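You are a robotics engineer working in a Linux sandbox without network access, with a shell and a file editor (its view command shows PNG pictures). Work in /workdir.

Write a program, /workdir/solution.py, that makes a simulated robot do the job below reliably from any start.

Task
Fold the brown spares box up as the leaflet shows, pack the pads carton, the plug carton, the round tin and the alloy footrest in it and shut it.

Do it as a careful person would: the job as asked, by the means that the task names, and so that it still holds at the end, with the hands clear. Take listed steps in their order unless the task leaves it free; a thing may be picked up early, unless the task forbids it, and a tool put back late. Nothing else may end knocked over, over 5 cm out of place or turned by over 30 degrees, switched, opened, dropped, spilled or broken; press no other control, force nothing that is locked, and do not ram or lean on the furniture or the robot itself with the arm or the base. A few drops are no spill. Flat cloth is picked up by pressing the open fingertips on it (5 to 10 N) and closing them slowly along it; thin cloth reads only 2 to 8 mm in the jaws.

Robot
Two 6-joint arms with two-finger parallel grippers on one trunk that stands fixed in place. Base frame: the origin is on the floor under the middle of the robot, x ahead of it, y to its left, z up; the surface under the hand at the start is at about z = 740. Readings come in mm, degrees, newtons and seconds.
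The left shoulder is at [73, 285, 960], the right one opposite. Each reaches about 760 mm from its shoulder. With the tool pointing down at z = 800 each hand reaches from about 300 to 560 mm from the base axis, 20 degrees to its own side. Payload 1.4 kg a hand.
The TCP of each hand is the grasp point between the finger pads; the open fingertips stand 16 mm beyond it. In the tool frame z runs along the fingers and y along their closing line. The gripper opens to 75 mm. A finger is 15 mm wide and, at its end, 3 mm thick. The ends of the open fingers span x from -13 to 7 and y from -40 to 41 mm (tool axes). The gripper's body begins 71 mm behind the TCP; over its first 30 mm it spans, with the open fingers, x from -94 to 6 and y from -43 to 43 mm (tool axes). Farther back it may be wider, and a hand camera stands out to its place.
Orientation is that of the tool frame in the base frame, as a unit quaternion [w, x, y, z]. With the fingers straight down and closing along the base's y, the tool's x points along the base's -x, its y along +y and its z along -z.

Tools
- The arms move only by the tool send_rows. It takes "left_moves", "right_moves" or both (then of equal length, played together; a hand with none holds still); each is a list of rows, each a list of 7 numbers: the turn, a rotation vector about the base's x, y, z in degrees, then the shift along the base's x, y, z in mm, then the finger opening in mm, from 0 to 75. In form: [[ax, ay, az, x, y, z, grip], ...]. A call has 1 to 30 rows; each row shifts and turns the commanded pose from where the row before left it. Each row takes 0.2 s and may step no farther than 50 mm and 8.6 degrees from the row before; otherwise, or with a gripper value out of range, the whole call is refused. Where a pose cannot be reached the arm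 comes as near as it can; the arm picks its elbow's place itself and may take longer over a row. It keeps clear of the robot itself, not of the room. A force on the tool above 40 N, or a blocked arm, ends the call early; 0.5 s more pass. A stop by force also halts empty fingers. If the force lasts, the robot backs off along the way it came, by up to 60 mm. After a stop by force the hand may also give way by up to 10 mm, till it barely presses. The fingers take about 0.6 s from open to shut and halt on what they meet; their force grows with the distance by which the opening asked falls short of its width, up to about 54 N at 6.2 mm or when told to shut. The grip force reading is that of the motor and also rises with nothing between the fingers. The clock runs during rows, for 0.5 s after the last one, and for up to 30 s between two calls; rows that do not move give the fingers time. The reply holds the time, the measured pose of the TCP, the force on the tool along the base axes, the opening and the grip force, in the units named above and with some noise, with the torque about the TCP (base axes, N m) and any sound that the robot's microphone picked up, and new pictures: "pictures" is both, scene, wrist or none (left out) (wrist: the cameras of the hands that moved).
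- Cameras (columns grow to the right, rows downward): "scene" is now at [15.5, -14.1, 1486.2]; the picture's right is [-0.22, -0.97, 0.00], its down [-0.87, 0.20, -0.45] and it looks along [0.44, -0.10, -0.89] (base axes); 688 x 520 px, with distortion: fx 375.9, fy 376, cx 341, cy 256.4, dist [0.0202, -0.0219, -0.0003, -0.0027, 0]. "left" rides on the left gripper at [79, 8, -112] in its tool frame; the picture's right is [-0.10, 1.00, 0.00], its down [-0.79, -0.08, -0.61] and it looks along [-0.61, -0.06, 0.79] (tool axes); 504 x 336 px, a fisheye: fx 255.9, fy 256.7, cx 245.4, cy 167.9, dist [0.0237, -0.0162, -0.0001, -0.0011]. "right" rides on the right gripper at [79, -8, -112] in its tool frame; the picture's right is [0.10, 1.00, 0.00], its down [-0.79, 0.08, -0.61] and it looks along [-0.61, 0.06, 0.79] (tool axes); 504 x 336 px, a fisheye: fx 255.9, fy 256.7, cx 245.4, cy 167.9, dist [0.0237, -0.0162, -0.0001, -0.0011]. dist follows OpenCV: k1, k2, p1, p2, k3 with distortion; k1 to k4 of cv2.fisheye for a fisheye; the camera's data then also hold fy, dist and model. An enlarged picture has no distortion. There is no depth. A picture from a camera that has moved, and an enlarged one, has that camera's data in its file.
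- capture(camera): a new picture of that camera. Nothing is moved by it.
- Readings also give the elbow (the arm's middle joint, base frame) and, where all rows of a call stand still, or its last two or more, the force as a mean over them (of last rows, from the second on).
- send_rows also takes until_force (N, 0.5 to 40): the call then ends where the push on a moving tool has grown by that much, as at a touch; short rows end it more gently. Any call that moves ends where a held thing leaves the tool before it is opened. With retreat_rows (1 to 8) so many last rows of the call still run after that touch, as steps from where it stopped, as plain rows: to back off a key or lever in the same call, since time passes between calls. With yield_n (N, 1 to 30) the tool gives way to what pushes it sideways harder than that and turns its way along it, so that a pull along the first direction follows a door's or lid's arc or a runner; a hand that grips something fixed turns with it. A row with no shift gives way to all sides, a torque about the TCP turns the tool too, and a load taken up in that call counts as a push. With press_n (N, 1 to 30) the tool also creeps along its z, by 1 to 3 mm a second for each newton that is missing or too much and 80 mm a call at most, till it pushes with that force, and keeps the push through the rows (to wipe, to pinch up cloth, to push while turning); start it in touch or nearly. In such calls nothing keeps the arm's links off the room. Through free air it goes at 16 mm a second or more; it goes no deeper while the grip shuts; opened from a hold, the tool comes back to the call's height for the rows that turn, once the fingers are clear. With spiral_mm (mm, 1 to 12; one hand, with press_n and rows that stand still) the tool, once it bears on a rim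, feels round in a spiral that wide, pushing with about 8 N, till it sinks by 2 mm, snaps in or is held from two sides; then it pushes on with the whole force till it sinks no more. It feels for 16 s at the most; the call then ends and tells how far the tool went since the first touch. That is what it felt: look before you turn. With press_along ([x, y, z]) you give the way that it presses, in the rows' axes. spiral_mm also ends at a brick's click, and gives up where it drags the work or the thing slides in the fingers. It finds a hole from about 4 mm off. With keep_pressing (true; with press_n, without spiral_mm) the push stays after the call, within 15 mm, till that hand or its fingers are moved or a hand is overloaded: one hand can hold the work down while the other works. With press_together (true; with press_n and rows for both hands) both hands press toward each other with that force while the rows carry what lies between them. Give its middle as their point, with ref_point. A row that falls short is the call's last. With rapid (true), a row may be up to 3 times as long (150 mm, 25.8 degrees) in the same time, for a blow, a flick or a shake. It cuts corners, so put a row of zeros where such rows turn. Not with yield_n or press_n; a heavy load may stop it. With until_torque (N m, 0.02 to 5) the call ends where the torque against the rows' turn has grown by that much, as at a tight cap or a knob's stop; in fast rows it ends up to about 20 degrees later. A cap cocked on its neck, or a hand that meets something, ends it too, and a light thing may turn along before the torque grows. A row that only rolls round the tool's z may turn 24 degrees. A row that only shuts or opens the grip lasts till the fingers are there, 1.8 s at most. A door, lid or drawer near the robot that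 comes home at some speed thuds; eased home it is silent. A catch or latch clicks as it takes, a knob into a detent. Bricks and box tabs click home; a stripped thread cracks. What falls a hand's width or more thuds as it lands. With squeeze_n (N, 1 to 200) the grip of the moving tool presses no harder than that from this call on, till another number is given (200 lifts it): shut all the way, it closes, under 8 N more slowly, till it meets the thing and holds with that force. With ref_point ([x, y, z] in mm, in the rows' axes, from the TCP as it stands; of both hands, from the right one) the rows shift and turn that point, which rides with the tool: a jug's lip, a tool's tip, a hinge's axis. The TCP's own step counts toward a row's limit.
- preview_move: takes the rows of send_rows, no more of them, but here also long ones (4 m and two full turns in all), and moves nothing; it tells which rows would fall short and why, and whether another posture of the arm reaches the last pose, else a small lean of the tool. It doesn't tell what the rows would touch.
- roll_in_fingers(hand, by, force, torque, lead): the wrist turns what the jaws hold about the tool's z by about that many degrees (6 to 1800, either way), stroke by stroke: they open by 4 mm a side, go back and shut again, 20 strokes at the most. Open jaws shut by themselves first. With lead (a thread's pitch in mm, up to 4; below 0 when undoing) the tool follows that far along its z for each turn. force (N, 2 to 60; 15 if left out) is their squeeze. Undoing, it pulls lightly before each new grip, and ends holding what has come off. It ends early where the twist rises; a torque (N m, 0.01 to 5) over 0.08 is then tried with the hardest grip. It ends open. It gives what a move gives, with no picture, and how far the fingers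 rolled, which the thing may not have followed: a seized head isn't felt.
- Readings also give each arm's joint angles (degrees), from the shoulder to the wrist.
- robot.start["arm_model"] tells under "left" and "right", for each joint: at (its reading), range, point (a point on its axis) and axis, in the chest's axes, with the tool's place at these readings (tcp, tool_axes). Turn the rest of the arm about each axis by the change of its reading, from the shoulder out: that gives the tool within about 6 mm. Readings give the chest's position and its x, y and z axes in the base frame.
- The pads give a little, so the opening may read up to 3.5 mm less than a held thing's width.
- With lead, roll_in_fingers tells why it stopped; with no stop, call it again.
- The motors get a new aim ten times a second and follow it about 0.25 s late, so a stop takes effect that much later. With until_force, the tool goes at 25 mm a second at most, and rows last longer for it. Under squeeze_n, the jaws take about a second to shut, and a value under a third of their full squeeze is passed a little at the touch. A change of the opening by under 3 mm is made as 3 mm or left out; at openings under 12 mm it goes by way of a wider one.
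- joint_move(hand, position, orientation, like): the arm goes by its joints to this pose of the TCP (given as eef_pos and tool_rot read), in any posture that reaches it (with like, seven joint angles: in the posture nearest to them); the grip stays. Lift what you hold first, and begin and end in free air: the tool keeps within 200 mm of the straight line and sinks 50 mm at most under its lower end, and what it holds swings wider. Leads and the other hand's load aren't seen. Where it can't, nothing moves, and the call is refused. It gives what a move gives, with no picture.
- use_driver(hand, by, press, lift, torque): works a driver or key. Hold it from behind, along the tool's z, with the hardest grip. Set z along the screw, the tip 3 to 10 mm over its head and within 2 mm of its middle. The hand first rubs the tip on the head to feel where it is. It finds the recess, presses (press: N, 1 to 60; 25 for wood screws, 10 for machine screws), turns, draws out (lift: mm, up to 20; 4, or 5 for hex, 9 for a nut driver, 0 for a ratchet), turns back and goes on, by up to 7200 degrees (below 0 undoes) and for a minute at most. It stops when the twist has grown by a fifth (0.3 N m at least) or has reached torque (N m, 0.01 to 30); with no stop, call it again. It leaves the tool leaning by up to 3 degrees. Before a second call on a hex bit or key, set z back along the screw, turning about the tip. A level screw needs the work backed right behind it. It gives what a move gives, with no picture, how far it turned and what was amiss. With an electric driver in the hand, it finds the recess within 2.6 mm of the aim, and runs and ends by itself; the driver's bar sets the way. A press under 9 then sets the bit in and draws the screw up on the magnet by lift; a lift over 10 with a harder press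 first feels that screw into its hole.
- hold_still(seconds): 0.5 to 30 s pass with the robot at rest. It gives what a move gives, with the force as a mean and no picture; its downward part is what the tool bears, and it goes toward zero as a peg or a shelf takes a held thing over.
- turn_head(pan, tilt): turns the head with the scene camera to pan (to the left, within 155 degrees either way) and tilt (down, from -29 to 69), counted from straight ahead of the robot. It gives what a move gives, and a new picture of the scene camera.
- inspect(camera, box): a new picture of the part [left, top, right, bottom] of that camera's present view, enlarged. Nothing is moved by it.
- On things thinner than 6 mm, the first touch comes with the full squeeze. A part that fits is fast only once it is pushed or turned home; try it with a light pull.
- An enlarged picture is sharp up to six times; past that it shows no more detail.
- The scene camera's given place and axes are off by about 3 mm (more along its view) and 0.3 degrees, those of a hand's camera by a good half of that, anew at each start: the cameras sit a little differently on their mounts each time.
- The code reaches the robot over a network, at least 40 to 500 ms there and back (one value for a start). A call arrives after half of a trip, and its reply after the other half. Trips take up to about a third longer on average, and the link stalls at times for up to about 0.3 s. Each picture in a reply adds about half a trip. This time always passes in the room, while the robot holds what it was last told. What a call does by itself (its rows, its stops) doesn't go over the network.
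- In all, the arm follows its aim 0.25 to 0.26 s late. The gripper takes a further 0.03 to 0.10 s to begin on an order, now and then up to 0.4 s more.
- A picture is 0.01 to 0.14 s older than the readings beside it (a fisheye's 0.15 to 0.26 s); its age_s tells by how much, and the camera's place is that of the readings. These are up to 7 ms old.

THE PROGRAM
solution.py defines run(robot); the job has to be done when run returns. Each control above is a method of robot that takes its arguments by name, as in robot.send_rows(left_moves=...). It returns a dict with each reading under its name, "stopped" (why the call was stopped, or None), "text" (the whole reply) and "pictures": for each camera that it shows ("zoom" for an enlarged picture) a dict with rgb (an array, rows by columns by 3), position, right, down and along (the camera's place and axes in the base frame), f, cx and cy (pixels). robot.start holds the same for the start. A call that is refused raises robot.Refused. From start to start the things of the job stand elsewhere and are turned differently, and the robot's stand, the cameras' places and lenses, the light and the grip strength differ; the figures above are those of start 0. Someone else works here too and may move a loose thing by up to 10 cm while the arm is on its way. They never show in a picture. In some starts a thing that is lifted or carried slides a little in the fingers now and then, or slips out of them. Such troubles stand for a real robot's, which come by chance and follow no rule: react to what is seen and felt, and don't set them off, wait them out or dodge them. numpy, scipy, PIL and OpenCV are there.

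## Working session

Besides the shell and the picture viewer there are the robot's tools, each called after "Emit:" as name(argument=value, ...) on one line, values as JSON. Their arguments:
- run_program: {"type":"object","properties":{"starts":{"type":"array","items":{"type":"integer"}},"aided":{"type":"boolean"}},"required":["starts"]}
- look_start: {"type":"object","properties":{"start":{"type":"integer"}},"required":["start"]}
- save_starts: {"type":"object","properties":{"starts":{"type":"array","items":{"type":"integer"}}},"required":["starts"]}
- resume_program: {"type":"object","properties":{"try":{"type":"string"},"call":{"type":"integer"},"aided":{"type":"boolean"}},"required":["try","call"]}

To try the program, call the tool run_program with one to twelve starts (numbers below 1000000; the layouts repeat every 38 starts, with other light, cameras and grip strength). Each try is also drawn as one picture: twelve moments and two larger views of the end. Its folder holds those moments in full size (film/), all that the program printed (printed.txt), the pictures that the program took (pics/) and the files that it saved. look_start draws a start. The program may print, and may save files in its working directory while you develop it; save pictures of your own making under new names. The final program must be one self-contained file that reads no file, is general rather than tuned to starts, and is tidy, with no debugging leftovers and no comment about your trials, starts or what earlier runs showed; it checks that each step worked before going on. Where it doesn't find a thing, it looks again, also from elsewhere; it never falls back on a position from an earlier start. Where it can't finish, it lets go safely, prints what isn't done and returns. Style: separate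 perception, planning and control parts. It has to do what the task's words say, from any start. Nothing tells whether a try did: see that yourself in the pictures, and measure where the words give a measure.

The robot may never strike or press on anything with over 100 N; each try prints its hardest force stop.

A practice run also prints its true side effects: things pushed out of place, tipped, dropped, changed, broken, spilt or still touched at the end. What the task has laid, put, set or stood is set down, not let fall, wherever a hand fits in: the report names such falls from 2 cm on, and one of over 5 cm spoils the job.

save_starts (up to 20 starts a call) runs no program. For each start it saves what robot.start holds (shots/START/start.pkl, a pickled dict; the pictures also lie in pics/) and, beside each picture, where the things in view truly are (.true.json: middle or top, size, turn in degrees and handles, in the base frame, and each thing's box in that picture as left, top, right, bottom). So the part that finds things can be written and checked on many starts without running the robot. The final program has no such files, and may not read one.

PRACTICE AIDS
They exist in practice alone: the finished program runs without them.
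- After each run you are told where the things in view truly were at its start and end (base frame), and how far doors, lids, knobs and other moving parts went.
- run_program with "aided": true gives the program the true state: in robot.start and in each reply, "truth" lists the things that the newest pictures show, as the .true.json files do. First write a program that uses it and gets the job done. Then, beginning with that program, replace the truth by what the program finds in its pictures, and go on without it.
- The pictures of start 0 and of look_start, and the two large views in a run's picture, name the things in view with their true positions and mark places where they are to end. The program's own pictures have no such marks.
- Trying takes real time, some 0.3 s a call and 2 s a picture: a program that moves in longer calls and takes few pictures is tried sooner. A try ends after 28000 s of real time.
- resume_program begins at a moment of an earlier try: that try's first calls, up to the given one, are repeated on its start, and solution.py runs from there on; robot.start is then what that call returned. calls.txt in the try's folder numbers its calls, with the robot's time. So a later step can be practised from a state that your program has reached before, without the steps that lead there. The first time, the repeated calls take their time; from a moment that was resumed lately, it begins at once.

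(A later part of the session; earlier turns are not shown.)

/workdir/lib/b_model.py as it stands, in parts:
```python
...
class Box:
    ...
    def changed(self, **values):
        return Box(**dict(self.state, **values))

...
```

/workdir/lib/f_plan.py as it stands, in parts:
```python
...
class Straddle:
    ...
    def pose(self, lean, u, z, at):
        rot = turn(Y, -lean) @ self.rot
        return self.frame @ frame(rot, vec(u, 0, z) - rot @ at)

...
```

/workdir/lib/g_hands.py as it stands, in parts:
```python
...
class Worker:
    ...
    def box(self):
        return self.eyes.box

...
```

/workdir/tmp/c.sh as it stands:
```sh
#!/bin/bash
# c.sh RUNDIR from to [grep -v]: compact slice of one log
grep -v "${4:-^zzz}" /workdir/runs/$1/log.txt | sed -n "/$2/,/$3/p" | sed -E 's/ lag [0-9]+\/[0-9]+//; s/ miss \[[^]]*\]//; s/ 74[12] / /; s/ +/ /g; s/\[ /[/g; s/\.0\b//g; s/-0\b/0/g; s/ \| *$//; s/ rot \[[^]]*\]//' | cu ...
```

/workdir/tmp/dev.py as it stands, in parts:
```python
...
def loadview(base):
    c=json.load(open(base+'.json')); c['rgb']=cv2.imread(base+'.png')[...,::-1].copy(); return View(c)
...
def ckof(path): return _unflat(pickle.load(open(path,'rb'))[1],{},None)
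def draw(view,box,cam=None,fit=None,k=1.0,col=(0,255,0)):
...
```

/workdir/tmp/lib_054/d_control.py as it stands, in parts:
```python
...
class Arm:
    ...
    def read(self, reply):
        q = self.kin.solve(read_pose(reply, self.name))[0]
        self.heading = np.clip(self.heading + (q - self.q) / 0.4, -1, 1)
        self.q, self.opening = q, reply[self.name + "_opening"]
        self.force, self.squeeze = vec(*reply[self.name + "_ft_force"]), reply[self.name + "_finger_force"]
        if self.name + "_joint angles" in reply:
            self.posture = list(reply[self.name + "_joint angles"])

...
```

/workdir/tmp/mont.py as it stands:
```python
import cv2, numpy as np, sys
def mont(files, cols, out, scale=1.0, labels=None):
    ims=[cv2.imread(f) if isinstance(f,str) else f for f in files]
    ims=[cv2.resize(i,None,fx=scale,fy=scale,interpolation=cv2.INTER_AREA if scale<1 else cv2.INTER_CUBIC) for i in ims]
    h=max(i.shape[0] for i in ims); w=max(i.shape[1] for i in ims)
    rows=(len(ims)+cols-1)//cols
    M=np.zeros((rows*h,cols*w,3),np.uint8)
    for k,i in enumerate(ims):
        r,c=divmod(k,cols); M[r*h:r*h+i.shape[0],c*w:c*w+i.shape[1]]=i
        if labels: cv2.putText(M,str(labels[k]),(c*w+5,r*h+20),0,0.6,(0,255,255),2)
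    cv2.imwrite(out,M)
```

```bash
cd /workdir; cat lib/e_eyes.py; cat lib/b_model.py; cat tmp/dev.py
```

```text
# ======================================================================
# Looking: the cameras, tied to one world frame
# ======================================================================

DOWN = np.diag([-1.0, 1.0, -1.0])


class Eyes:
    """Takes pictures. The world frame is the scene camera's, levelled on the flat blank."""

    def __init__(self, rig):
        self.rig, self.robot = rig, rig.robot
        self.level, self.box, self.doubt = np.eye(4), None, np.zeros((3, 3))
        self.overview = View(rig.robot.start["pictures"]["scene"])

    def scene(self, reply=None):
        reply = reply or self.robot.capture(camera="scene")
        TRUTH.update(truth_of(reply))  # dev
        self.overview = View(reply["pictures"]["scene"])
        self.overview.pose = self.level @ self.overview.given
        return self.overview

    def zoom(self, points, margin=8):
        """An enlarged scene picture that holds the points."""
        self.overview.pose = self.level @ self.overview.given
        pixels = self.overview.project(points)
        low = np.maximum(pixels.min(0) - margin, 0)
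        high = np.minimum(pixels.max(0) + margin, self.overview.size - 1)
        view = View(self.robot.inspect(camera="scene", box=[int(v) for v in (*low, *high)])["pictures"]["zoom"])
        view.pose = self.level @ view.given
        return view

    def wrist(self, arm):
        reply = self.robot.capture(camera=arm.name)
        TRUTH.update(truth_of(reply))  # dev
        view = View(reply["pictures"][arm.name])
        view.pose = arm.pose @ arm.mount
        return view

    def robot_hulls(self, viewer=None):
        """Convex point sets that cover both arms, without the camera that is looking."""
        hulls = []
        for arm in self.rig.arms:
            parts = hand_parts(arm.opening)
            hulls += [apply(arm.pose, part) for part in (parts[:3] if arm is viewer else parts)]
            if arm is not viewer:
                hulls += arm_parts(arm.kin, arm.q)
        return hulls

    def blocker(self, viewer=None, margin=4.0):
        hulls = self.robot_hulls(viewer)
        fixed = None if viewer is None else (viewer.pose @ viewer.mount)[:3, 3]

        def blocked(points, eye):
            if fixed is not None:
                points, eye = points + fixed - eye, fixed
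            return hidden_by(hulls, points, eye, margin) | (points[:, 0] < PLATE_SHADOW)
        return blocked

    def level_on(self, box):
        """Take the flat blank as the measure of the bench's height and tilt. Returns whether it is seen clearly."""
        view = self.zoom(box_points(box))
        fit = Fit(view, box, dict(x=10, y=10, yaw=3, z=5, roll=0.3, pitch=0.3), blocked=self.blocker()).run(18)
        if fit.support < 0.7:
            return False
        eye, centre = view.pose[:3, 3], fit.box.pose[:3, 3]
        x, y, _ = centre + (centre - eye) * (TABLE_Z - centre[2]) / (centre[2] - eye[2])
        flat = Box(x, y, fit.box["yaw"])
        self.level = flat.pose @ inverse(fit.box.pose) @ self.level
        self.box, self.overview.pose = flat, self.level @ self.overview.given
        return True

    def touched(self, shift=14.0, angle=3.0):
        """The box may have slid by about this much."""
        self.doubt = np.diag(np.maximum(np.diag(self.doubt), vec(shift, shift, angle) ** 2))

    def doubtful(self, folds):
        """These ranges of folds, and a wide one for every other crease that has been worked."""
        box = self.box
        return {n: folds.get(n, (max(0, box[n] - 24), box[n] + 20)) for n in PANELS if n in folds or box[n] > 5}

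    def scan_folds(self, view, folds, blocked):
        """Scan the creases whose angles are in doubt. Returns the Box, and the spreads of its worked creases."""
        box = self.box
        for name, (low, high) in folds.items():
            box = box.changed(**{name: Fit(view, box, blocked=blocked).scan(name, np.arange(low, high + 1, 2.0))})
        return box, {name: 2.0 for name in PANELS if abs(box[name]) > 1 or name in folds}

    def fit_wrist(self, arm, view, folds):
        box, blocked, pivot = self.box, self.blocker(arm), arm.pose[:3, 3]
        shift, angle = arm.error.spreads(arm.q)
        reach = min(30.0, 8 + 1.2 * shift + 6 * angle)
        slide, swing = self.doubt[0, 0] ** 0.5, self.doubt[2, 2] ** 0.5
        spreads = (2 * np.hypot(shift, slide), 2 * np.hypot(angle, swing))
        skip = [n for name in folds for n in carried(name)]
        view.pose = arm.pose @ arm.mount
        if slide > 3:
            view.pose = inverse(Fit(view, box, blocked=blocked, skip=skip).locate(3 * slide, 3 * swing)) @ view.pose
        if folds:
            view.pose, reach = Fit(view, box, {}, spreads, blocked, pivot, skip).run(reach).camera, 4.0
        return Fit(view, *self.scan_folds(view, folds, blocked), spreads, blocked, pivot).run(reach)

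    def look(self, arm, **folds):
        """From one wrist picture, update the box and the arm's pose error. folds: for the creases that have just been
        worked, the least and greatest likely angle. Returns whether the picture served."""
        view, box = self.wrist(arm), self.box
        for ranges in (folds, self.doubtful(folds)):
            self.fit = fit = self.fit_wrist(arm, view, ranges)
            if fit.support >= 0.7 and fit.count >= 40:
                break
            log("   weak look %.2f n %d" % (fit.support, fit.count))  # dev
        else:
            return False
        step, self.doubt = arm.error.learn(arm.q, arm.heading, fit.camera @ inverse(arm.mount), fit.cov[-6:, -6:],
                                           box.pose[:3, 3], self.doubt)
        self.box = fit.box.changed(x=box["x"] + step[0], y=box["y"] + step[1], yaw=box["yaw"] + step[2])
        arm.goal = arm.error.true_pose(arm.goal_q, np.zeros(6))
        return True

    def review(self, **folds):
        """Find the box anew with the head's camera, wherever it has got to. Returns whether it is as the model says."""
        overview = self.scene()
        for swing, step in ((60, 3.0), (4, 1.0)):
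            self.box, _ = find_box(overview, self.box, self.box["yaw"] + np.arange(-swing, swing + 0.1, step))
        view, blocked, free = self.zoom(box_points(self.box), 20), self.blocker(), dict(x=8, y=8, yaw=3)
        self.box = Fit(view, self.box, free, blocked=blocked, skip=[n for name in folds for n in carried(name)]).run(16).box
        box, bent = self.scan_folds(view, folds, blocked)
        self.fit = Fit(view, box, dict(free, **bent), blocked=blocked).run(8)
        self.box, self.doubt = self.fit.box, np.diag([2.5 ** 2, 2.5 ** 2, 0.8 ** 2])
        return self.fit.support > 0.6

    def find(self, view, kind, x_range, y_range, others):
        """The thing of that kind within the area and clear of the other things, or None."""
        def allowed(xs, ys):
            return np.all([xs > -np.inf] + [np.hypot(xs - o.place[0], ys - o.place[1]) > 25 for o in others], axis=0)
        thing, score = find_thing(view, kind, x_range, y_range, allowed)
        log("   find", kind.name, "%.2f" % score, thing.place[:2].round(), round(thing.yaw))  # dev
        return Thing(kind, *thing.place[:2], thing.yaw, CARD * self.box.holds(thing.place)) if score > 0.37 else None

    def spot(self, arm, thing, others, reach=125):
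        """Look for a thing with the wrist camera, round the place where it should be."""
        x, y, _ = thing.place
        seen = self.find(self.wrist(arm), thing.kind, (x - reach, x + reach), (y - reach, y + reach), others)
        return seen and seen.turned(thing.yaw + (0 if thing.kind.round else wrap(2 * (seen.yaw - thing.yaw)) / 2))


def box_points(box, names=PANELS):
    frames = box.frames()
    return np.concatenate([apply(frames[n], np.c_[PANELS[n].outline, np.zeros(len(PANELS[n].outline))]) for n in names])


# ======================================================================
# The blank. Box frame: origin under the floor's middle, y towards the lid
# ======================================================================

CARD = 2.8


class Panel:
    """A rigid panel of the flat blank; a positive fold lifts it off the bench."""

    def __init__(self, parent, outline, outward=(0, 0), offset=0.0):
        self.parent = parent
        self.outline = np.array(outline, float)
        self.outward = vec(*outward, 0)
        self.hinge = self.outward * offset + Z * CARD / 2
        self.axis = np.cross(self.outward, Z)
        self.depth = (self.outline @ self.outward[:2]).max() - offset


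def symmetric(half):
    return list(half) + [(-x, y) for x, y in reversed(half)]


def make_panels():
    """The panels of the flat blank; each outline's last edge is its own crease."""
    panels = {
        "floor": Panel(None, symmetric([(91.5, -86.6), (91.5, 86.6)])),
        "front": Panel("floor", symmetric([(91.5, -86.6), (91.5, -89.5), (93.2, -95), (93.2, -139.7)]),
                       (0, -1), 86.6),
        "top": Panel("front", symmetric([(89.2, -139.7), (89.0, -146.4)]), (0, -1), 139.7),
        "inner": Panel("top", symmetric([(89.0, -146.4), (86.6, -197.3), (68.8, -197.3), (66.8, -200.2),
                                         (35.2, -200.2), (33.2, -197.3)]), (0, -1), 146.4),
        "back": Panel("floor", symmetric([(91.5, 86.6), (91.5, 139.6)]), (0, 1), 86.6),
        "lid": Panel("back", symmetric([(87.4, 139.6), (87.4, 145.7), (87.4, 294.5), (87.4, 302.0)]),
                     (0, 1), 139.6),
        "flap": Panel("lid", symmetric([(82.3, 302.0), (70.8, 346.0)]), (0, 1), 302.0),
    }
    for name, s in (("near", -1), ("far", 1)):
        panels[name] = Panel("floor", [(s * 91.5, -83.3), (s * 144.4, -83.3), (s * 144.4, 83.3), (s * 91.5, 83.3)],
                             (s, 0), 91.5)
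        for end, e in (("front", -1), ("back", 1)):
            ear = [(94.6, 83.3), (94.6, 142.8), (132.5, 142.8), (142.3, 123.4), (142.3, 83.3)]
            panels[name + "_" + end] = Panel(name, [(s * x, e * y) for x, y in ear], (0, e), 83.3)
        wing = [(87.4, 145.7), (96, 147.5), (106, 154), (114.5, 163.5), (122.5, 176.5), (132, 195), (132, 276),
                (87.4, 294.5)]
        panels[name + "_wing"] = Panel("lid", [(s * x, y) for x, y in wing], (s, 0), 87.4)
    return panels


PANELS = make_panels()
SLOTS = [np.array([(s * 32.7, -77.5), (s * 69, -77.5), (s * 69, -82.2), (s * 32.7, -82.2)], float) for s in (-1, 1)]


class Box:
    """Where the blank lies (x, y, yaw) and how far each crease is folded."""

    def __init__(self, x, y, yaw, **folds):
        self.state = dict({name: 0.0 for name in PANELS}, x=x, y=y, yaw=yaw, z=0.0, roll=0.0, pitch=0.0)
        self.state.update(folds)

    def changed(self, **values):
        return Box(**dict(self.state, **values))

    def __getitem__(self, key):
        return self.state[key]

    @property
    def pose(self):
        s = self.state
        return frame(turn(Z, s["yaw"]) @ turn(vec(s["roll"], s["pitch"], 0)), (s["x"], s["y"], TABLE_Z + s["z"]))

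    def frames(self):
        """For each panel the motion from the flat blank's coordinates into the world."""
        frames = {}
        for name, panel in PANELS.items():
            if panel.parent is None:
                frames[name] = self.pose
            else:
                frames[name] = frames[panel.parent] @ about(panel.hinge, panel.axis, self.state[name])
        return frames

    def slabs(self, names=PANELS):
        """The panels as convex point sets in the world."""
        frames = self.frames()
        return [apply(frames[n], [(x, y, z) for x, y in PANELS[n].outline for z in (0, CARD)]) for n in names]

    def holds(self, point):
        """Whether the point lies over the floor, within the walls."""
        return bool(np.all(np.abs(apply(inverse(self.pose), point)[..., :2]) < (88, 82)))


def carried(name):
    """A panel and all those that hang on it."""
    return [name] + [n for child, panel in PANELS.items() if panel.parent == name for n in carried(child)]


# ======================================================================
# The things to pack, and the leaflet
# ======================================================================

def rectangle(x0, x1, y0, y1):
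    return np.array([(x0, y0), (x1, y0), (x1, y1), (x0, y1)], float)


def circle(radius, x=0.0):
    return np.array([(x + radius * cosd(a), radius * sind(a)) for a in range(0, 360, 15)])


def sides(loop):
    return list(zip(loop, np.roll(loop, -1, 0)))


class Kind:
    """What a thing looks like from above, x along its length: its edges and printed lines, the patch in which it has
    its own shade, and the height at which these lie."""

    def __init__(self, name, size, level, lines, shade=None, patch=None):
        self.name, self.size, self.level, self.round = name, vec(*size), level, size[0] == size[1]
        self.lines, self.shade, self.patch = np.array(lines, float), shade, patch


BAND = np.array([(-41, -8), (41, 5.5), (41, 12.5), (-41, -1)])
PADS = Kind("pads carton", (82, 48, 21), 21, sides(rectangle(-40.5, 40.5, -23.8, 23.8)) + sides(BAND)[::2], "red", BAND)
PLUG = Kind("plug carton", (85, 26, 20), 20,
            sides(rectangle(-42.5, 42.5, -13, 13)) + [((-25.3, -13), (-25.3, 13)), ((-20, 3), (36, 3))],
            "yellow", rectangle(-42.5, -25.3, -13, 13))
TIN = Kind("round tin", (48, 48, 20), 20, sides(circle(24)) + sides(circle(19.3)) + sides(circle(16.3)))
FOOTREST = Kind("alloy footrest", (96, 20, 20), 18,
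                sides(rectangle(-48, -29.5, -9.5, 9.5)) + sides(circle(3.8, -38.7))
                + [((x, -5), (x, 5)) for x in np.arange(-26, 47, 3.0)], "ribbed", rectangle(-28, 47, -10, 10))
KINDS = {kind.name: kind for kind in (PADS, PLUG, TIN, FOOTREST)}


class Thing:
    """One of the things to pack, as it lies on the bench or in the box."""

    def __init__(self, kind, x, y, yaw, floor=0.0):
        self.kind, self.place, self.yaw = kind, vec(x, y, TABLE_Z + floor), yaw

    @property
    def pose(self):
        return frame(turn(Z, self.yaw), self.place)

    def turned(self, yaw):
        return Thing(self.kind, *self.place[:2], yaw, self.place[2] - TABLE_Z)

    def hull(self, beside=0.0):
        """As a convex point set, with this much more room on the sides that the jaws take it by."""
        x, y, height = self.kind.size * (0.5, 0.5, 1) + (beside / 2, beside, 0)
        outline = circle(y)[::2] if self.kind.round else rectangle(-x, x, -y, y)
        return apply(self.pose, [(*point, z) for point in outline for z in (0, height)])

    def off(self, other):
        """By how many mm it lies off another place, counting its turn at its ends."""
        swing = 0 if self.kind.round else sind(self.yaw - other.yaw) * self.kind.size[0] / 2
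        return np.linalg.norm((self.place - other.place)[:2]) + abs(swing)


LEAFLET_WIDTH = 420.0
LEAFLET = np.array(corners((0, 185), (-210, 210), (0,)) + corners((92,), (-210, 210), (265,)), float)
import sys,glob,json,pickle,os
sys.path.insert(0,'/workdir/tmp')
from mont import mont
for f in sorted(glob.glob('/workdir/lib/[a-j]_*.py')): exec(compile(open(f).read(),f,'exec'))
np.set_printoptions(linewidth=200,suppress=True,precision=1)
TRUTH={}; log=print; truth_of=lambda r:{}; tell=seen=lambda *a,**k:None
def loadview(base):
    c=json.load(open(base+'.json')); c['rgb']=cv2.imread(base+'.png')[...,::-1].copy(); return View(c)
def startof(s): return pickle.load(open(f'/workdir/shots/{s%38}/start.pkl','rb'))
def truthof(s):
    T={}
    for c in ('scene','left','right'):
        for t in json.load(open(f'/workdir/shots/{s%38}/pics/000_{c}.true.json'))['things']: T[t['name']]=t
    return T
class Stub:
    def __init__(s,n): s.start=startof(n); s.calls=0
def jobof(n): return Job(Stub(n))
def _unflat(o, seen, robot):
    if isinstance(o, tuple) and o and isinstance(o[0], str) and o[0][:1] == '@':
        if o[0] == '@robot': return robot
        if o[0] == '@ref': return seen[o[1]]
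        x = seen[o[1]] = object.__new__(globals()[o[2]]); x.__dict__.update(_unflat(o[3], seen, robot)); return x
    if isinstance(o, dict): return {k: _unflat(v, seen, robot) for k, v in o.items()}
    if isinstance(o, (list, tuple)): return type(o)(_unflat(v, seen, robot) for v in o)
    return o
def ckof(path): return _unflat(pickle.load(open(path,'rb'))[1],{},None)
def draw(view,box,cam=None,fit=None,k=1.0,col=(0,255,0)):
    im=cv2.resize(view.rgb[...,::-1].copy(),None,fx=k,fy=k,interpolation=cv2.INTER_CUBIC)
    fr=box.frames()
    for n,p in PANELS.items():
        o=p.outline; pts=np.concatenate([np.linspace(a,b,8) for a,b in zip(o,np.roll(o,-1,0))])
        uv=(view.project(apply(fr[n],np.c_[pts,np.full(len(pts),CARD)]),cam)+0.5)*k-0.5
        cv2.polylines(im,[np.round(np.clip(uv,-5e3,5e3)*8).astype(np.int32)],True,col,1,cv2.LINE_AA,3)
    if fit is not None and fit.count:
        for p,g in zip(fit.pixels,fit.good): cv2.circle(im,tuple(int(x) for x in (p+0.5)*k),1,(255,255,0) if g else (0,0,255),-1)
    return im
```

```bash
cd /workdir; ls runs/055_start23/pics | grep png | tail -40 | tr '\n' ' '; cat tmp/pics.py; for d in runs/055_*; do echo $d $(grep -A1 -B0 -E "^\[[0-9.]+\] (near|far|near_wing|far_wing) \|" $d/log.txt | grep -E "look" | grep -oE "(near|far)(_wing)? [0-9]+\([0-9]+\)" | tr '\n' ' '); done
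```

```text
171_left.png 181_left.png 194_left.png 203_left.png 205_left.png 214_left.png 222_left.png 231_left.png 233_left.png 242_left.png 250_left.png 253_left.png 261_left.png 263_left.png 273_left.png 285_left.png 288_zoom.png 296_left.png 298_scene.png 299_zoom.png 301_left.png 307_left.png 309_scene.png 310_zoom.png 312_left.png 318_left.png 323_left.png 329_left.png 339_scene.png 340_zoom.png 341_zoom.png 347_left.png 353_left.png 358_left.png 368_scene.png 369_zoom.png 370_zoom.png 376_left.png 381_left.png 387_left.png import sys,glob; sys.path.insert(0,'/workdir/tmp')
from mont import mont
import cv2,numpy as np
run=glob.glob(f'/workdir/runs/{int(sys.argv[1].split("_")[0]):03d}_*{sys.argv[1].partition("_")[2]}')[0]; pat=sys.argv[2].split(','); cols=int(sys.argv[3]) if len(sys.argv)>3 else 3; w=int(sys.argv[4]) if len(sys.argv)>4 else 440
fs=sorted({f for p in pat for f in glob.glob(f'{run}/pics/*{p}*.png')})
ims=[]
for f in fs:
    i=cv2.imread(f); i=(255*(i/255.)**0.8).astype(np.uint8); ims.append(cv2.resize(i,None,fx=w/i.shape[1],fy=w/i.shape[1],interpolation=cv2.INTER_AREA))
mont(ims,cols,'/workdir/tmp/o.png',labels=[f.split('/')[-1][:-4] for f in fs]); print(len(fs))
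runs/055_start0 far 6(10) far 12(30) far 49(55) far 71(74) far 110(84) near 4(5) near 4(5) near 5(6) near 17(21) near 35(38) near 64(70) near 100(80)
runs/055_start1 far 3(3) far 13(4) far 10(7) far 10(25) far 36(44) far 67(74) far 106(84) near 6(5) near 8(8) near 21(26) near 26(38) near 59(67) near 96(80)
runs/055_start11 far 3(5) far 6(7) far 13(25) far 49(51) far 67(69) far 71(75) far 96(84) near 42(2) near 8(9) near 25(26) near 46(49) near 64(69) near 98(80)
runs/055_start15 far 10(10) far 18(30) far 34(44) far 70(74) far 98(84) near 1(7) far 97(83) near 5(16) far 97(83) near 44(30) far 97(82) near 63(68) near 100(80)
runs/055_start18 far 9(17) far 24(36) far 66(69) far 98(82) near 42(12) far 95(82) near 13(18) near 34(36) near 56(57) near 68(72) far 79(65) near 108(81)
runs/055_start23 far 7(9) far 16(28) far 37(45) far 72(75) far 108(85) near 3(6) near 17(17) near 31(32) near 30(32) near 28(32) near 51(50) near 63(69) near 100(82)
runs/055_start28 far 2(5) far 4(9) far 17(22) far 29(39) far 76(70) far 96(83) near 38(2) near 14(19) near 30(36) near 64(70) near 74(80) far_wing 1(4) far_wing 0(24) far_wing 34(37) far_wing 70(75) far_wing 106(96) near_wing 0(3) near_wing 1(6) near_wing 2(23) near_wing 31(35) near_wing 64(67) near_wing 108(95)
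runs/055_start34 far 10(12) far 20(33) far 67(70) far 96(83) near 1(9) far 95(82) near 36(39) near 63(70) near 65(81) far_wing 1(16) far_wing 26(29) far_wing 43(46) far_wing 66(71) far_wing 104(97) near_wing 0(11) near_wing 7(24) near_wing 37(38) near_wing 60(65) near_wing 106(95)
runs/055_start35 far 0(5) far 2(6) far 5(9) far 11(20) far 28(39) far 66(70) far 102(83) near 4(4) near 10(10) near 19(22) near 32(34) near 63(69) near 98(81)
runs/055_start9 far 6(8) far 9(10) far 12(29) far 51(55) far 86(74) far 96(82) near 44(6) far 95(81) near 6(5) near 10(7) near 19(28) near 48(51) near 65(71) far 78(65) near 70(81) far 78(65)
```

```bash
cd /workdir; cat > tmp/v7.py <<'E'
exec(open('/workdir/tmp/dev.py').read())
j=ckof(glob.glob('runs/055_start23/ck_6_*')[0])
ims=[]
v=loadview('runs/055_start23/pics/285_left'); v.pose=j.left.pose@j.left.mount
print(j.box.state)
ims.append(cv2.resize(v.rgb[...,::-1],None,fx=1.6,fy=1.6))
ims.append(draw(v,j.box.changed(near=82,far=83),k=1.6))
cv2.imwrite('tmp/o.png',np.vstack(ims))
E
python3 tmp/v7.py; sed -n 215,250p lib/c_vision.py
```

```text
{'floor': 0.0, 'front': 0.0, 'top': 0.0, 'inner': np.float64(44.7409493837945), 'back': 0.0, 'lid': 0.0, 'flap': 0.0, 'near': np.float64(99.97495029940804), 'near_front': 0.0, 'near_back': 0.0, 'near_wing': 0.0, 'far': np.float64(80.95729898904098), 'far_front': 0.0, 'far_back': 0.0, 'far_wing': 0.0, 'x': np.float64(382.16043971865554), 'y': np.float64(121.38154425745434), 'yaw': np.float64(0.27871951346995105), 'z': 0.0, 'roll': 0.0, 'pitch': 0.0}
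            for nudge in 0.05 * np.eye(len(self.values)):
                other, eye = self.unpack(self.values + nudge)
                slopes.append(((self.view.project(self.place(other, panels, local), eye) - pixels) * normals).sum(1))
            slopes, step = np.array(slopes).T / 0.05, np.zeros(len(self.values))
            for width in (0.6, 0.35, 0.25, 0.25):
                misses = offsets - slopes @ step
                weights = strong / (1 + (misses / (width * reach)) ** 2) ** 2 / max(1.0, 0.25 * reach) ** 2
                normal = slopes.T @ (weights[:, None] * slopes) + np.diag(self.spreads ** -2.0)
                step = np.linalg.solve(normal, slopes.T @ (weights * offsets) - self.values / self.spreads ** 2)
            self.values = self.values + step
            self.cov = np.linalg.inv(normal)
            self.errors = np.sqrt(np.diag(self.cov))
            self.good = strong & (np.abs(offsets - slopes @ step) < 1.5)
            self.panels, self.pixels = panels, pixels + offsets[:, None] * normals
            self.support, self.count = self.good.mean(), int(self.good.sum())
            if reach <= 3:
                break
            reach = max(3.0, 0.65 * reach)
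        self.box, self.camera = self.unpack(self.values)
        return self


# ======================================================================
# Perception: the things to pack, and the leaflet
# ======================================================================

def features(rgb, scale):
    """Of a top view: each edge's direction as a doubled angle, and how red, yellow and ribbed it is."""
    image = cv2.GaussianBlur(rgb.astype(np.float32), (0, 0), 0.5 * scale)
    logs = np.log(image + 25)
    dx, dy = (cv2.Sobel(logs, cv2.CV_32F, *order) * scale / 8 for order in ((0, 1), (1, 0)))
    energy = (dx * dx + dy * dy).mean(2) + 0.03 ** 2
    r, g, b = cv2.split(logs)
    return {"edges": np.dstack([(dy * dy - dx * dx).mean(2) / energy, -2 * (dx * dy).mean(2) / energy]),
            "red": np.clip(3 * (r - np.maximum(g, b) - 0.25), 0, 1), "yellow": np.clip(3 * (g - b - 0.45), 0, 1),
            "ribbed": cv2.GaussianBlur(np.clip(25 * np.sqrt(energy) - 0.85, 0, 1) * (np.abs(r - b) < 0.2), (0, 0), 2 * scale)}
```

View /workdir/tmp/o.png

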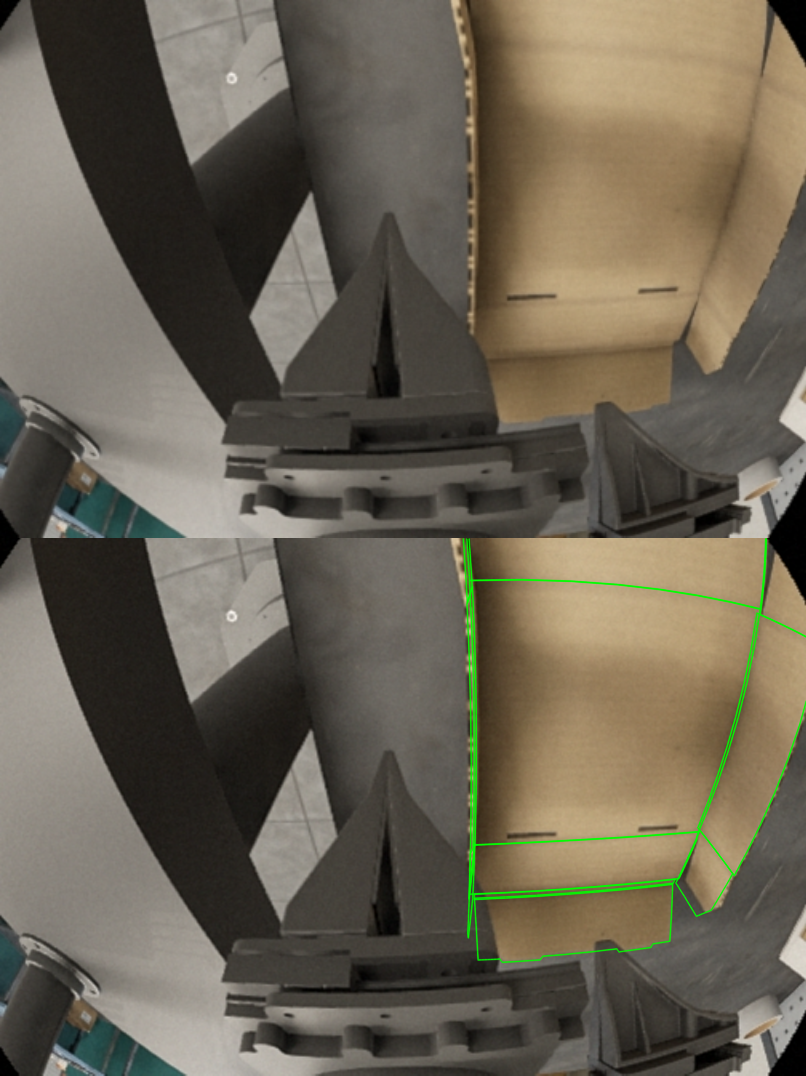

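```bash
cd /workdir; for s in 1 11 28 34; do echo "== $s"; tmp/c.sh 055_start$s "STEP turn the ears" "TROUBLE\|CHECKPOINT 8" "find\|weak\|drag" | cut -c1-165 | head -42; done
```

```text
== 1
STEP turn the ears in 515.7
 look l False #251 n 64 sup 0.47 box 378 -3 -5 (387 31 -5) near 96(80)
 look HEAD True #254 n 334 sup 0.81 box 387 32 -5.1 (387 31 -5) near 95(80)
 look l True #256 n 49 sup 0.70 box 388 31 -5.7 (387 31 -5) near 95(80)
 look l True #264 n 137 sup 0.70 box 381 11 0.8 (382 10 0) 
[587.7] hold r g 0 gF 41 tip [-12 -106 3] off [-2 -1 1] F [1 -5 24]
 stance (-1, 0) 19
 look l True #270 n 69 sup 0.86 box 377 11 -1.4 (382 10 0) 
[595.1] got near_back l g 2 gF 54 tip [-87 119 32] off [4 0 -1] F [-2 3 2] | near_back=13 near=83 
[601.5] turned near_back l g 2 gF 54 tip [-71 49 34] off [6 -3 -1] F [6 -6 -1] | near_back=151 
[607.7] left near_back | (382 12 -1 0) near_back=76 near=81 
 stance (1, 14) 32
 look l True #277 n 156 sup 0.75 box 381 11 0.5 (382 12 -1) 
[615.5] got far_back l g 2 gF 54 tip [91 117 36] off [1 -2 2] F [-5 1 2] | far_back=12 far=84 
[622] turned far_back l g 2 gF 54 tip [78 57 37] off [0 5 2] F [-10 8 0] | far_back=150 
[627.9] left far_back | far_back=76 
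[637.7] hold l g 0 gF 41 tip [-13 110 -5] off [-3 -2 -7] F [-1 6 24]
 stance (1, 14) 23
 look r True #290 n 191 sup 0.85 box 379 12 0.5 (382 12 -1) 
[644.4] got far_front r g 2 gF 54 tip [87 -120 31] off [-2 -1 -3] F [-9 -4 1] | far_front=12 
[650.8] turned far_front r g 2 gF 54 tip [76 -52 33] off [-2 -1 -2] F [-11 -6 -1] | far_front=150 
[656.9] left far_front | far_front=75 
 stance (-1, -14) 22
 look r True #297 n 123 sup 0.92 box 380 11 0.6 (382 11 -1) 
[664] got near_front r g 2 gF 54 tip [-88 -119 30] off [1 0 -3] F [-1 0 2] | near_front=12 near=84 
[670.6] turned near_front r g 2 gF 54 tip [-78 -51 32] off [0 1 -4] F [3 4 0] | (381 10 -1 0) near_front=150 
[676.6] left near_front | near_front=75 near=81 
CHECKPOINT 7 304
STEP roll the front wall and lock it 678.8
[688] hold l g 0 gF 42 tip [-38 41 -5] off [-3 -1 -7] F [-2 5 24]
 look r True #309 n 125 sup 0.76 box 380 12 0.5 (381 10 -1) 
[694.5] risen r g 0 gF 40 tip [24 -46 65] off [0 -1 -1] F [-1 -3 -4] | inner=49 near_front=82 front=66 near=76 far_front=83 far=78 
[708.5] rolled stopped in row 3 (ri r g 29.7 gF 6 tip [-29 -46 41] off [0 0 0] F [2 1 3] | near_front=91 top=17 inner=114 front=90 near=84 far_front=91 far=84 STOP r
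[712.4] front | (379 9 -2 0) inner=59 near_front=80 near=81 top=4 front=52 far_front=82 
 look HEAD True #329 n 287 sup 0.87 box 379 11 -1.6 (379 9 -2) front 88(52) top 90(4) inner 90(59)
 overhang 69.9
 look HEAD True #333 n 336 sup 0.93 box 378 11 -1.7 (379 9 -2) front 52(52) top 3(4) inner 64(59)
TROUBLE the front wall has not locked
== 11
STEP turn the ears in 588.5
 look l True #278 n 54 sup 0.87 box 390 38 1.5 (385 37 2) near 98(80)
 look l True #284 n 82 sup 0.73 box 374 10 0.6 (371 10 1) 
[645.5] hold r g 0 gF 41 tip [-14 -101 0] off [-4 4 -3] F [1 -5 23]
 stance (-1, -14) 18
 look l True #290 n 70 sup 0.86 box 372 10 0.3 (371 11 1) 
[653] got near_back l g 2.1 gF 54 tip [-90 120 31] off [0 1 -3] F [-1 2 2] | near_back=12 near=84 
[659.7] turned near_back l g 2.1 gF 54 tip [-75 51 33] off [3 -1 -2] F [6 -5 -2] | (371 12 1 0) near_back=150 
[665.7] left near_back | near_back=76 near=80 
 stance (1, 14) 32
 look l True #297 n 158 sup 0.76 box 372 11 0.7 (371 12 1) 
[673.3] got far_back l g 2.1 gF 54 tip [90 116 34] off [0 -3 0] F [0 -2 2] | far_back=11 
[679.8] turned far_back l g 2.1 gF 54 tip [78 58 37] off [0 6 2] F [-9 6 -1] | far_back=150 
[685.8] left far_back | far_back=75 
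[695.6] hold l g 0 gF 41 tip [-12 112 0] off [-2 0 -3] F [0 5 23]
 stance (1, 14) 39
 look r True #310 n 190 sup 0.83 box 367 12 0.9 (370 12 1) 
[702.5] got far_front r g 2.1 gF 54 tip [86 -121 33] off [-2 -2 0] F [-3 -2 2] | far_front=12 
[708.9] turned far_front r g 2.1 gF 54 tip [76 -49 36] off [-1 2 1] F [-9 -8 -1] | far_front=150 
[714.5] left far_front | far_front=75 
 stance (-1, -14) 23
 look r True #317 n 126 sup 0.93 box 365 12 0.9 (370 11 1) 
[722.2] got near_front r g 2.1 gF 54 tip [-89 -120 33] off [1 0 -1] F [-1 0 2] | (369 11 0 0) near_front=12 near=84 
[728.9] turned near_front r g 2.1 gF 54 tip [-74 -48 33] off [3 4 -2] F [0 0 2] | near_front=150 near=82 
[734.7] left near_front | near_front=76 near=81 
CHECKPOINT 7 324
STEP roll the front wall and lock it 736.9
[745.2] hold l g 0 gF 41 tip [-40 41 0] off [-5 -1 -3] F [0 5 23] | (369 9 1 0) 
 look r True #329 n 137 sup 0.88 box 365 13 0.7 (369 9 1) 
[751.8] risen r g 0 gF 42 tip [24 -45 65] off [1 0 -1] F [0 -2 -4] | inner=50 top=2 near_front=81 front=62 near=77 far_front=82 far=78 
[765.9] rolled blocked r g 30.8 gF 12 tip [-32 -48 47] off [-3 -3 18] F [2 -4 33] | near_front=102 top=9 inner=89 front=92 near=81 far_front=103 far=81 
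[771.1] front | inner=53 near_front=82 top=2 front=60 far_front=83 
 look HEAD True #349 n 281 sup 0.85 box 374 12 0.7 (369 10 1) front 88(60) top 90(2) inner 90(51)
 overhang 66
 look HEAD True #353 n 299 sup 0.90 box 373 12 0.6 (369 10 1) front 47(60) top 34(2) inner 82(51)
TROUBLE the front wall has not locked
== 28
STEP turn the ears in 599.8
 look l True #310 n 105 sup 0.73 box 375 36 -6.1 (372 39 -5) 
 look l True #317 n 149 sup 0.75 box 376 6 1.7 (372 8 1) 
[658.8] hold r g 0 gF 41 tip [-13 -104 2] off [-3 1 0] F [0 -5 24]
 stance (-1, -14) 16
 look l True #323 n 65 sup 0.83 box 370 7 1.3 (372 8 1) 
[666.1] got near_back l g 2.1 gF 53 tip [-90 119 32] off [2 -1 -1] F [-1 0 2] | near_back=12 near=84 
[672.6] turned near_back l g 2.1 gF 53 tip [-75 51 34] off [3 -1 -1] F [4 -6 2] | near_back=150 
[678.6] left near_back | near_back=76 near=80 
 stance (1, 22) 13
 look l True #330 n 182 sup 0.76 box 380 8 1.1 (372 9 1) 
[686.5] got far_back l g 2.1 gF 53 tip [83 119 33] off [-10 0 0] F [-7 1 3] | far_back=11 far=82 
[693] turned far_back l g 2.1 gF 53 tip [71 52 36] off [-7 1 1] F [-10 9 0] | far_back=149 
[699] left far_back | far_back=75 
[708.3] hold l g 0 gF 41 tip [-12 112 -2] off [-2 0 -5] F [-1 6 22]
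 stance (1, 22) 10
 look r True #343 n 197 sup 0.84 box 371 8 0.9 (372 9 1) 
[715.1] got far_front r g 2.1 gF 53 tip [89 -121 33] off [0 -2 -1] F [0 -1 3] | far_front=13 far=84 
[721.6] turned far_front r g 2.1 gF 53 tip [74 -53 34] off [-3 -2 -1] F [-8 -8 -1] | (371 6 0 0) far_front=149 
[727.6] left far_front | far_front=75 
 stance (-1, -14) 23
 look r True #350 n 120 sup 0.90 box 372 5 0.5 (371 6 0) 
[734.8] got near_front r g 2 gF 53 tip [-89 -118 33] off [1 1 -1] F [-1 2 3] | near_front=12 near=84 
[741.2] turned near_front r g 2 gF 53 tip [-78 -54 33] off [0 -2 -2] F [4 2 1] | (371 4 1 0) near_front=150 
[747.3] left near_front | near_front=76 near=81 
CHECKPOINT 7 357
STEP roll the front wall and lock it 749.5
 look l True #364 n 120 sup 0.95 box 358 0 2.4 (356 2 2) 
[773] hold l g 0 gF 41 tip [-38 42 -1] off [-3 0 -4] F [2 5 23]
 look r True #369 n 131 sup 0.75 box 358 2 2.2 (356 2 2) 
[779.5] risen r g 0 gF 40 tip [25 -43 68] off [1 2 2] F [0 -3 -3] | inner=52 top=2 near_front=80 front=59 near=77 far_front=81 far=78 
[793.4] rolled r g 29.8 gF 6 tip [-30 -46 36] off [-2 -1 7] F [1 -4 27] | near_front=91 top=17 inner=113 front=90 near=84 far_front=91 far=83 
[797.9] squeezed r g 11.1 gF 16 tip [-12 -46 30] off [0 -1 8] F [2 1 18] | top=48 inner=123 near=87 far=87 
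[800.1] palm 0 z 67 r g 10 gF 10 tip [-10 -47 34] off [2 -2 2] F [-9 -4 2] | top=55 inner=121 
[801.2] palm 6 z 67 r g 9.7 gF 8 tip [-7 -45 38] off [5 0 6] F [-10 -5 10] | (358 0 3 0) top=57 
[802.5] palm 14 z 68 r g 9.5 gF 7 tip [-7 -45 38] off [5 0 6] F [-7 -2 18] | top=59 inner=119 
[803.6] palm 22 z 66 r g 9.7 gF 8 tip [-6 -47 37] off [6 -2 6] F [0 2 25] | top=76 inner=104 
 SOUND heard: click, click
[804.8] palm 28 z 62 r g 9.7 gF 8 tip [-6 -49 34] off [7 -4 2] F [-4 0 31] | top=82 inner=98 near=89 far=89 
[806.1] palm 33 z 63 r g 9.7 gF 9 tip [-7 -46 41] off [0 0 0] F [-4 0 5] | top=84 inner=96 STOP row 3 (right hand): blocked
[812] front | top=83 
 look HEAD True #399 n 307 sup 0.94 box 357 -1 3.4 (358 0 3) 
== 34
STEP turn the ears in 436.4
 look l True #209 n 87 sup 0.74 box 371 27 -5 (371 31 -4) 
 look l True #216 n 151 sup 0.76 box 378 1 1.3 (378 5 2) 
[502.8] hold r g 0 gF 35 tip [-13 -106 1] off [-2 -1 -2] F [1 -5 23]
 stance (-1, 0) 17
 look l True #222 n 79 sup 0.96 box 381 1 1.3 (378 6 2) 
[511.4] got near_back l g 2 gF 51 tip [-88 121 31] off [1 1 -3] F [0 0 2] | near_back=12 near=84 
[518.1] turned near_back l g 2 gF 52 tip [-77 50 34] off [1 -1 -2] F [0 0 0] | (378 7 743 2 1) near_back=150 
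[524.1] left near_back | near_back=75 near=81 
 stance (1, 14) 32
 look l True #229 n 155 sup 0.72 box 377 1 0.9 (378 7 2) 
[531.7] got far_back l g 2 gF 51 tip [92 118 33] off [-4 -1 0] F [-4 3 2] | far_back=12 far=83 
[538.2] turned far_back l g 2 gF 51 tip [81 55 35] off [4 4 0] F [-8 7 -2] | far_back=150 
[544.5] left far_back | far_back=75 
[554.9] hold l g 0 gF 38 tip [-13 109 2] off [-3 -3 -1] F [3 5 22] | (379 8 1 0) 
 stance (1, 14) 38
 look r True #242 n 179 sup 0.78 box 379 2 0.8 (379 8 1) near_back 88(75)
[564.5] got far_front r g 2.3 gF 51 tip [88 -119 33] off [0 0 -1] F [-2 -1 2] | far_front=13 
[571.2] turned far_front r g 2.3 gF 50 tip [75 -52 34] off [-3 -1 -1] F [-8 -5 0] | far_front=150 
[577.4] left far_front | far_front=76 
 stance (-1, -14) 21
 look r True #249 n 121 sup 0.90 box 379 1 1 (379 7 1) near_back 88(75)
[585.3] got near_front r g 2 gF 51 tip [-91 -121 31] off [-1 -1 -3] F [-2 -1 2] | (377 6 0 0) near_front=12 near=84 
[591.9] turned near_front r g 2 gF 51 tip [-76 -49 32] off [1 2 -3] F [6 8 -2] | near_front=150 near=82 
[598] left near_front | near_front=76 
CHECKPOINT 7 256
STEP roll the front wall and lock it 600.4
[609.9] hold l g 0 gF 38 tip [-37 40 2] off [-2 -2 -1] F [0 5 24]
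 look r True #261 n 131 sup 0.86 box 378 1 0.6 (377 5 1) near_back 88(75)
[616.5] risen r g 0 gF 39 tip [22 -47 66] off [-1 -2 1] F [-2 -3 -3] | inner=43 top=10 near_front=82 front=64 near=77 far_front=82 far=78 
[631.4] rolled r g 29.3 gF 5 tip [-29 -47 31] off [-1 -2 3] F [2 -3 25] | near_front=91 inner=110 top=28 front=90 near=84 far_front=91 far=84 
[636.2] squeezed r g 9.9 gF 6 tip [-9 -47 25] off [0 0 0] F [-1 0 2] | inner=121 top=56 near=88 far=88 STOP row 3 (right hand): the held thing left the tool
[638.3] palm 0 z 68 r g 9.9 gF 5 tip [-8 -50 29] off [1 -3 3] F [-10 -4 2]
[639.5] palm 6 z 67 r g 9.9 gF 6 tip [-6 -48 32] off [3 -1 7] F [-10 -4 11] | (379 4 2 0) top=58 
[640.8] palm 14 z 67 r g 9.6 gF 5 tip [-5 -48 33] off [4 -1 7] F [-6 -2 17] | top=62 inner=117 
 SOUND heard: click, click
[642.1] palm 22 z 65 r g 9.9 gF 5 tip [-4 -51 32] off [5 -4 6] F [3 1 25] | near_front=90 top=81 inner=100 far_front=90 
[643.3] palm 28 z 61 r g 9.9 gF 5 tip [-3 -52 28] off [6 -5 2] F [1 1 30]
[644.5] palm 33 z 63 r g 9.9 gF 5 tip [-5 -49 36] off [0 0 0] F [-2 -1 5] | top=84 inner=97 STOP row 3 (right hand): blocked
[650.4] front | top=82 
 look HEAD True #291 n 306 sup 0.93 box 381 0 1.6 (379 3 2) near_back 88(75)
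 overhang 0
```

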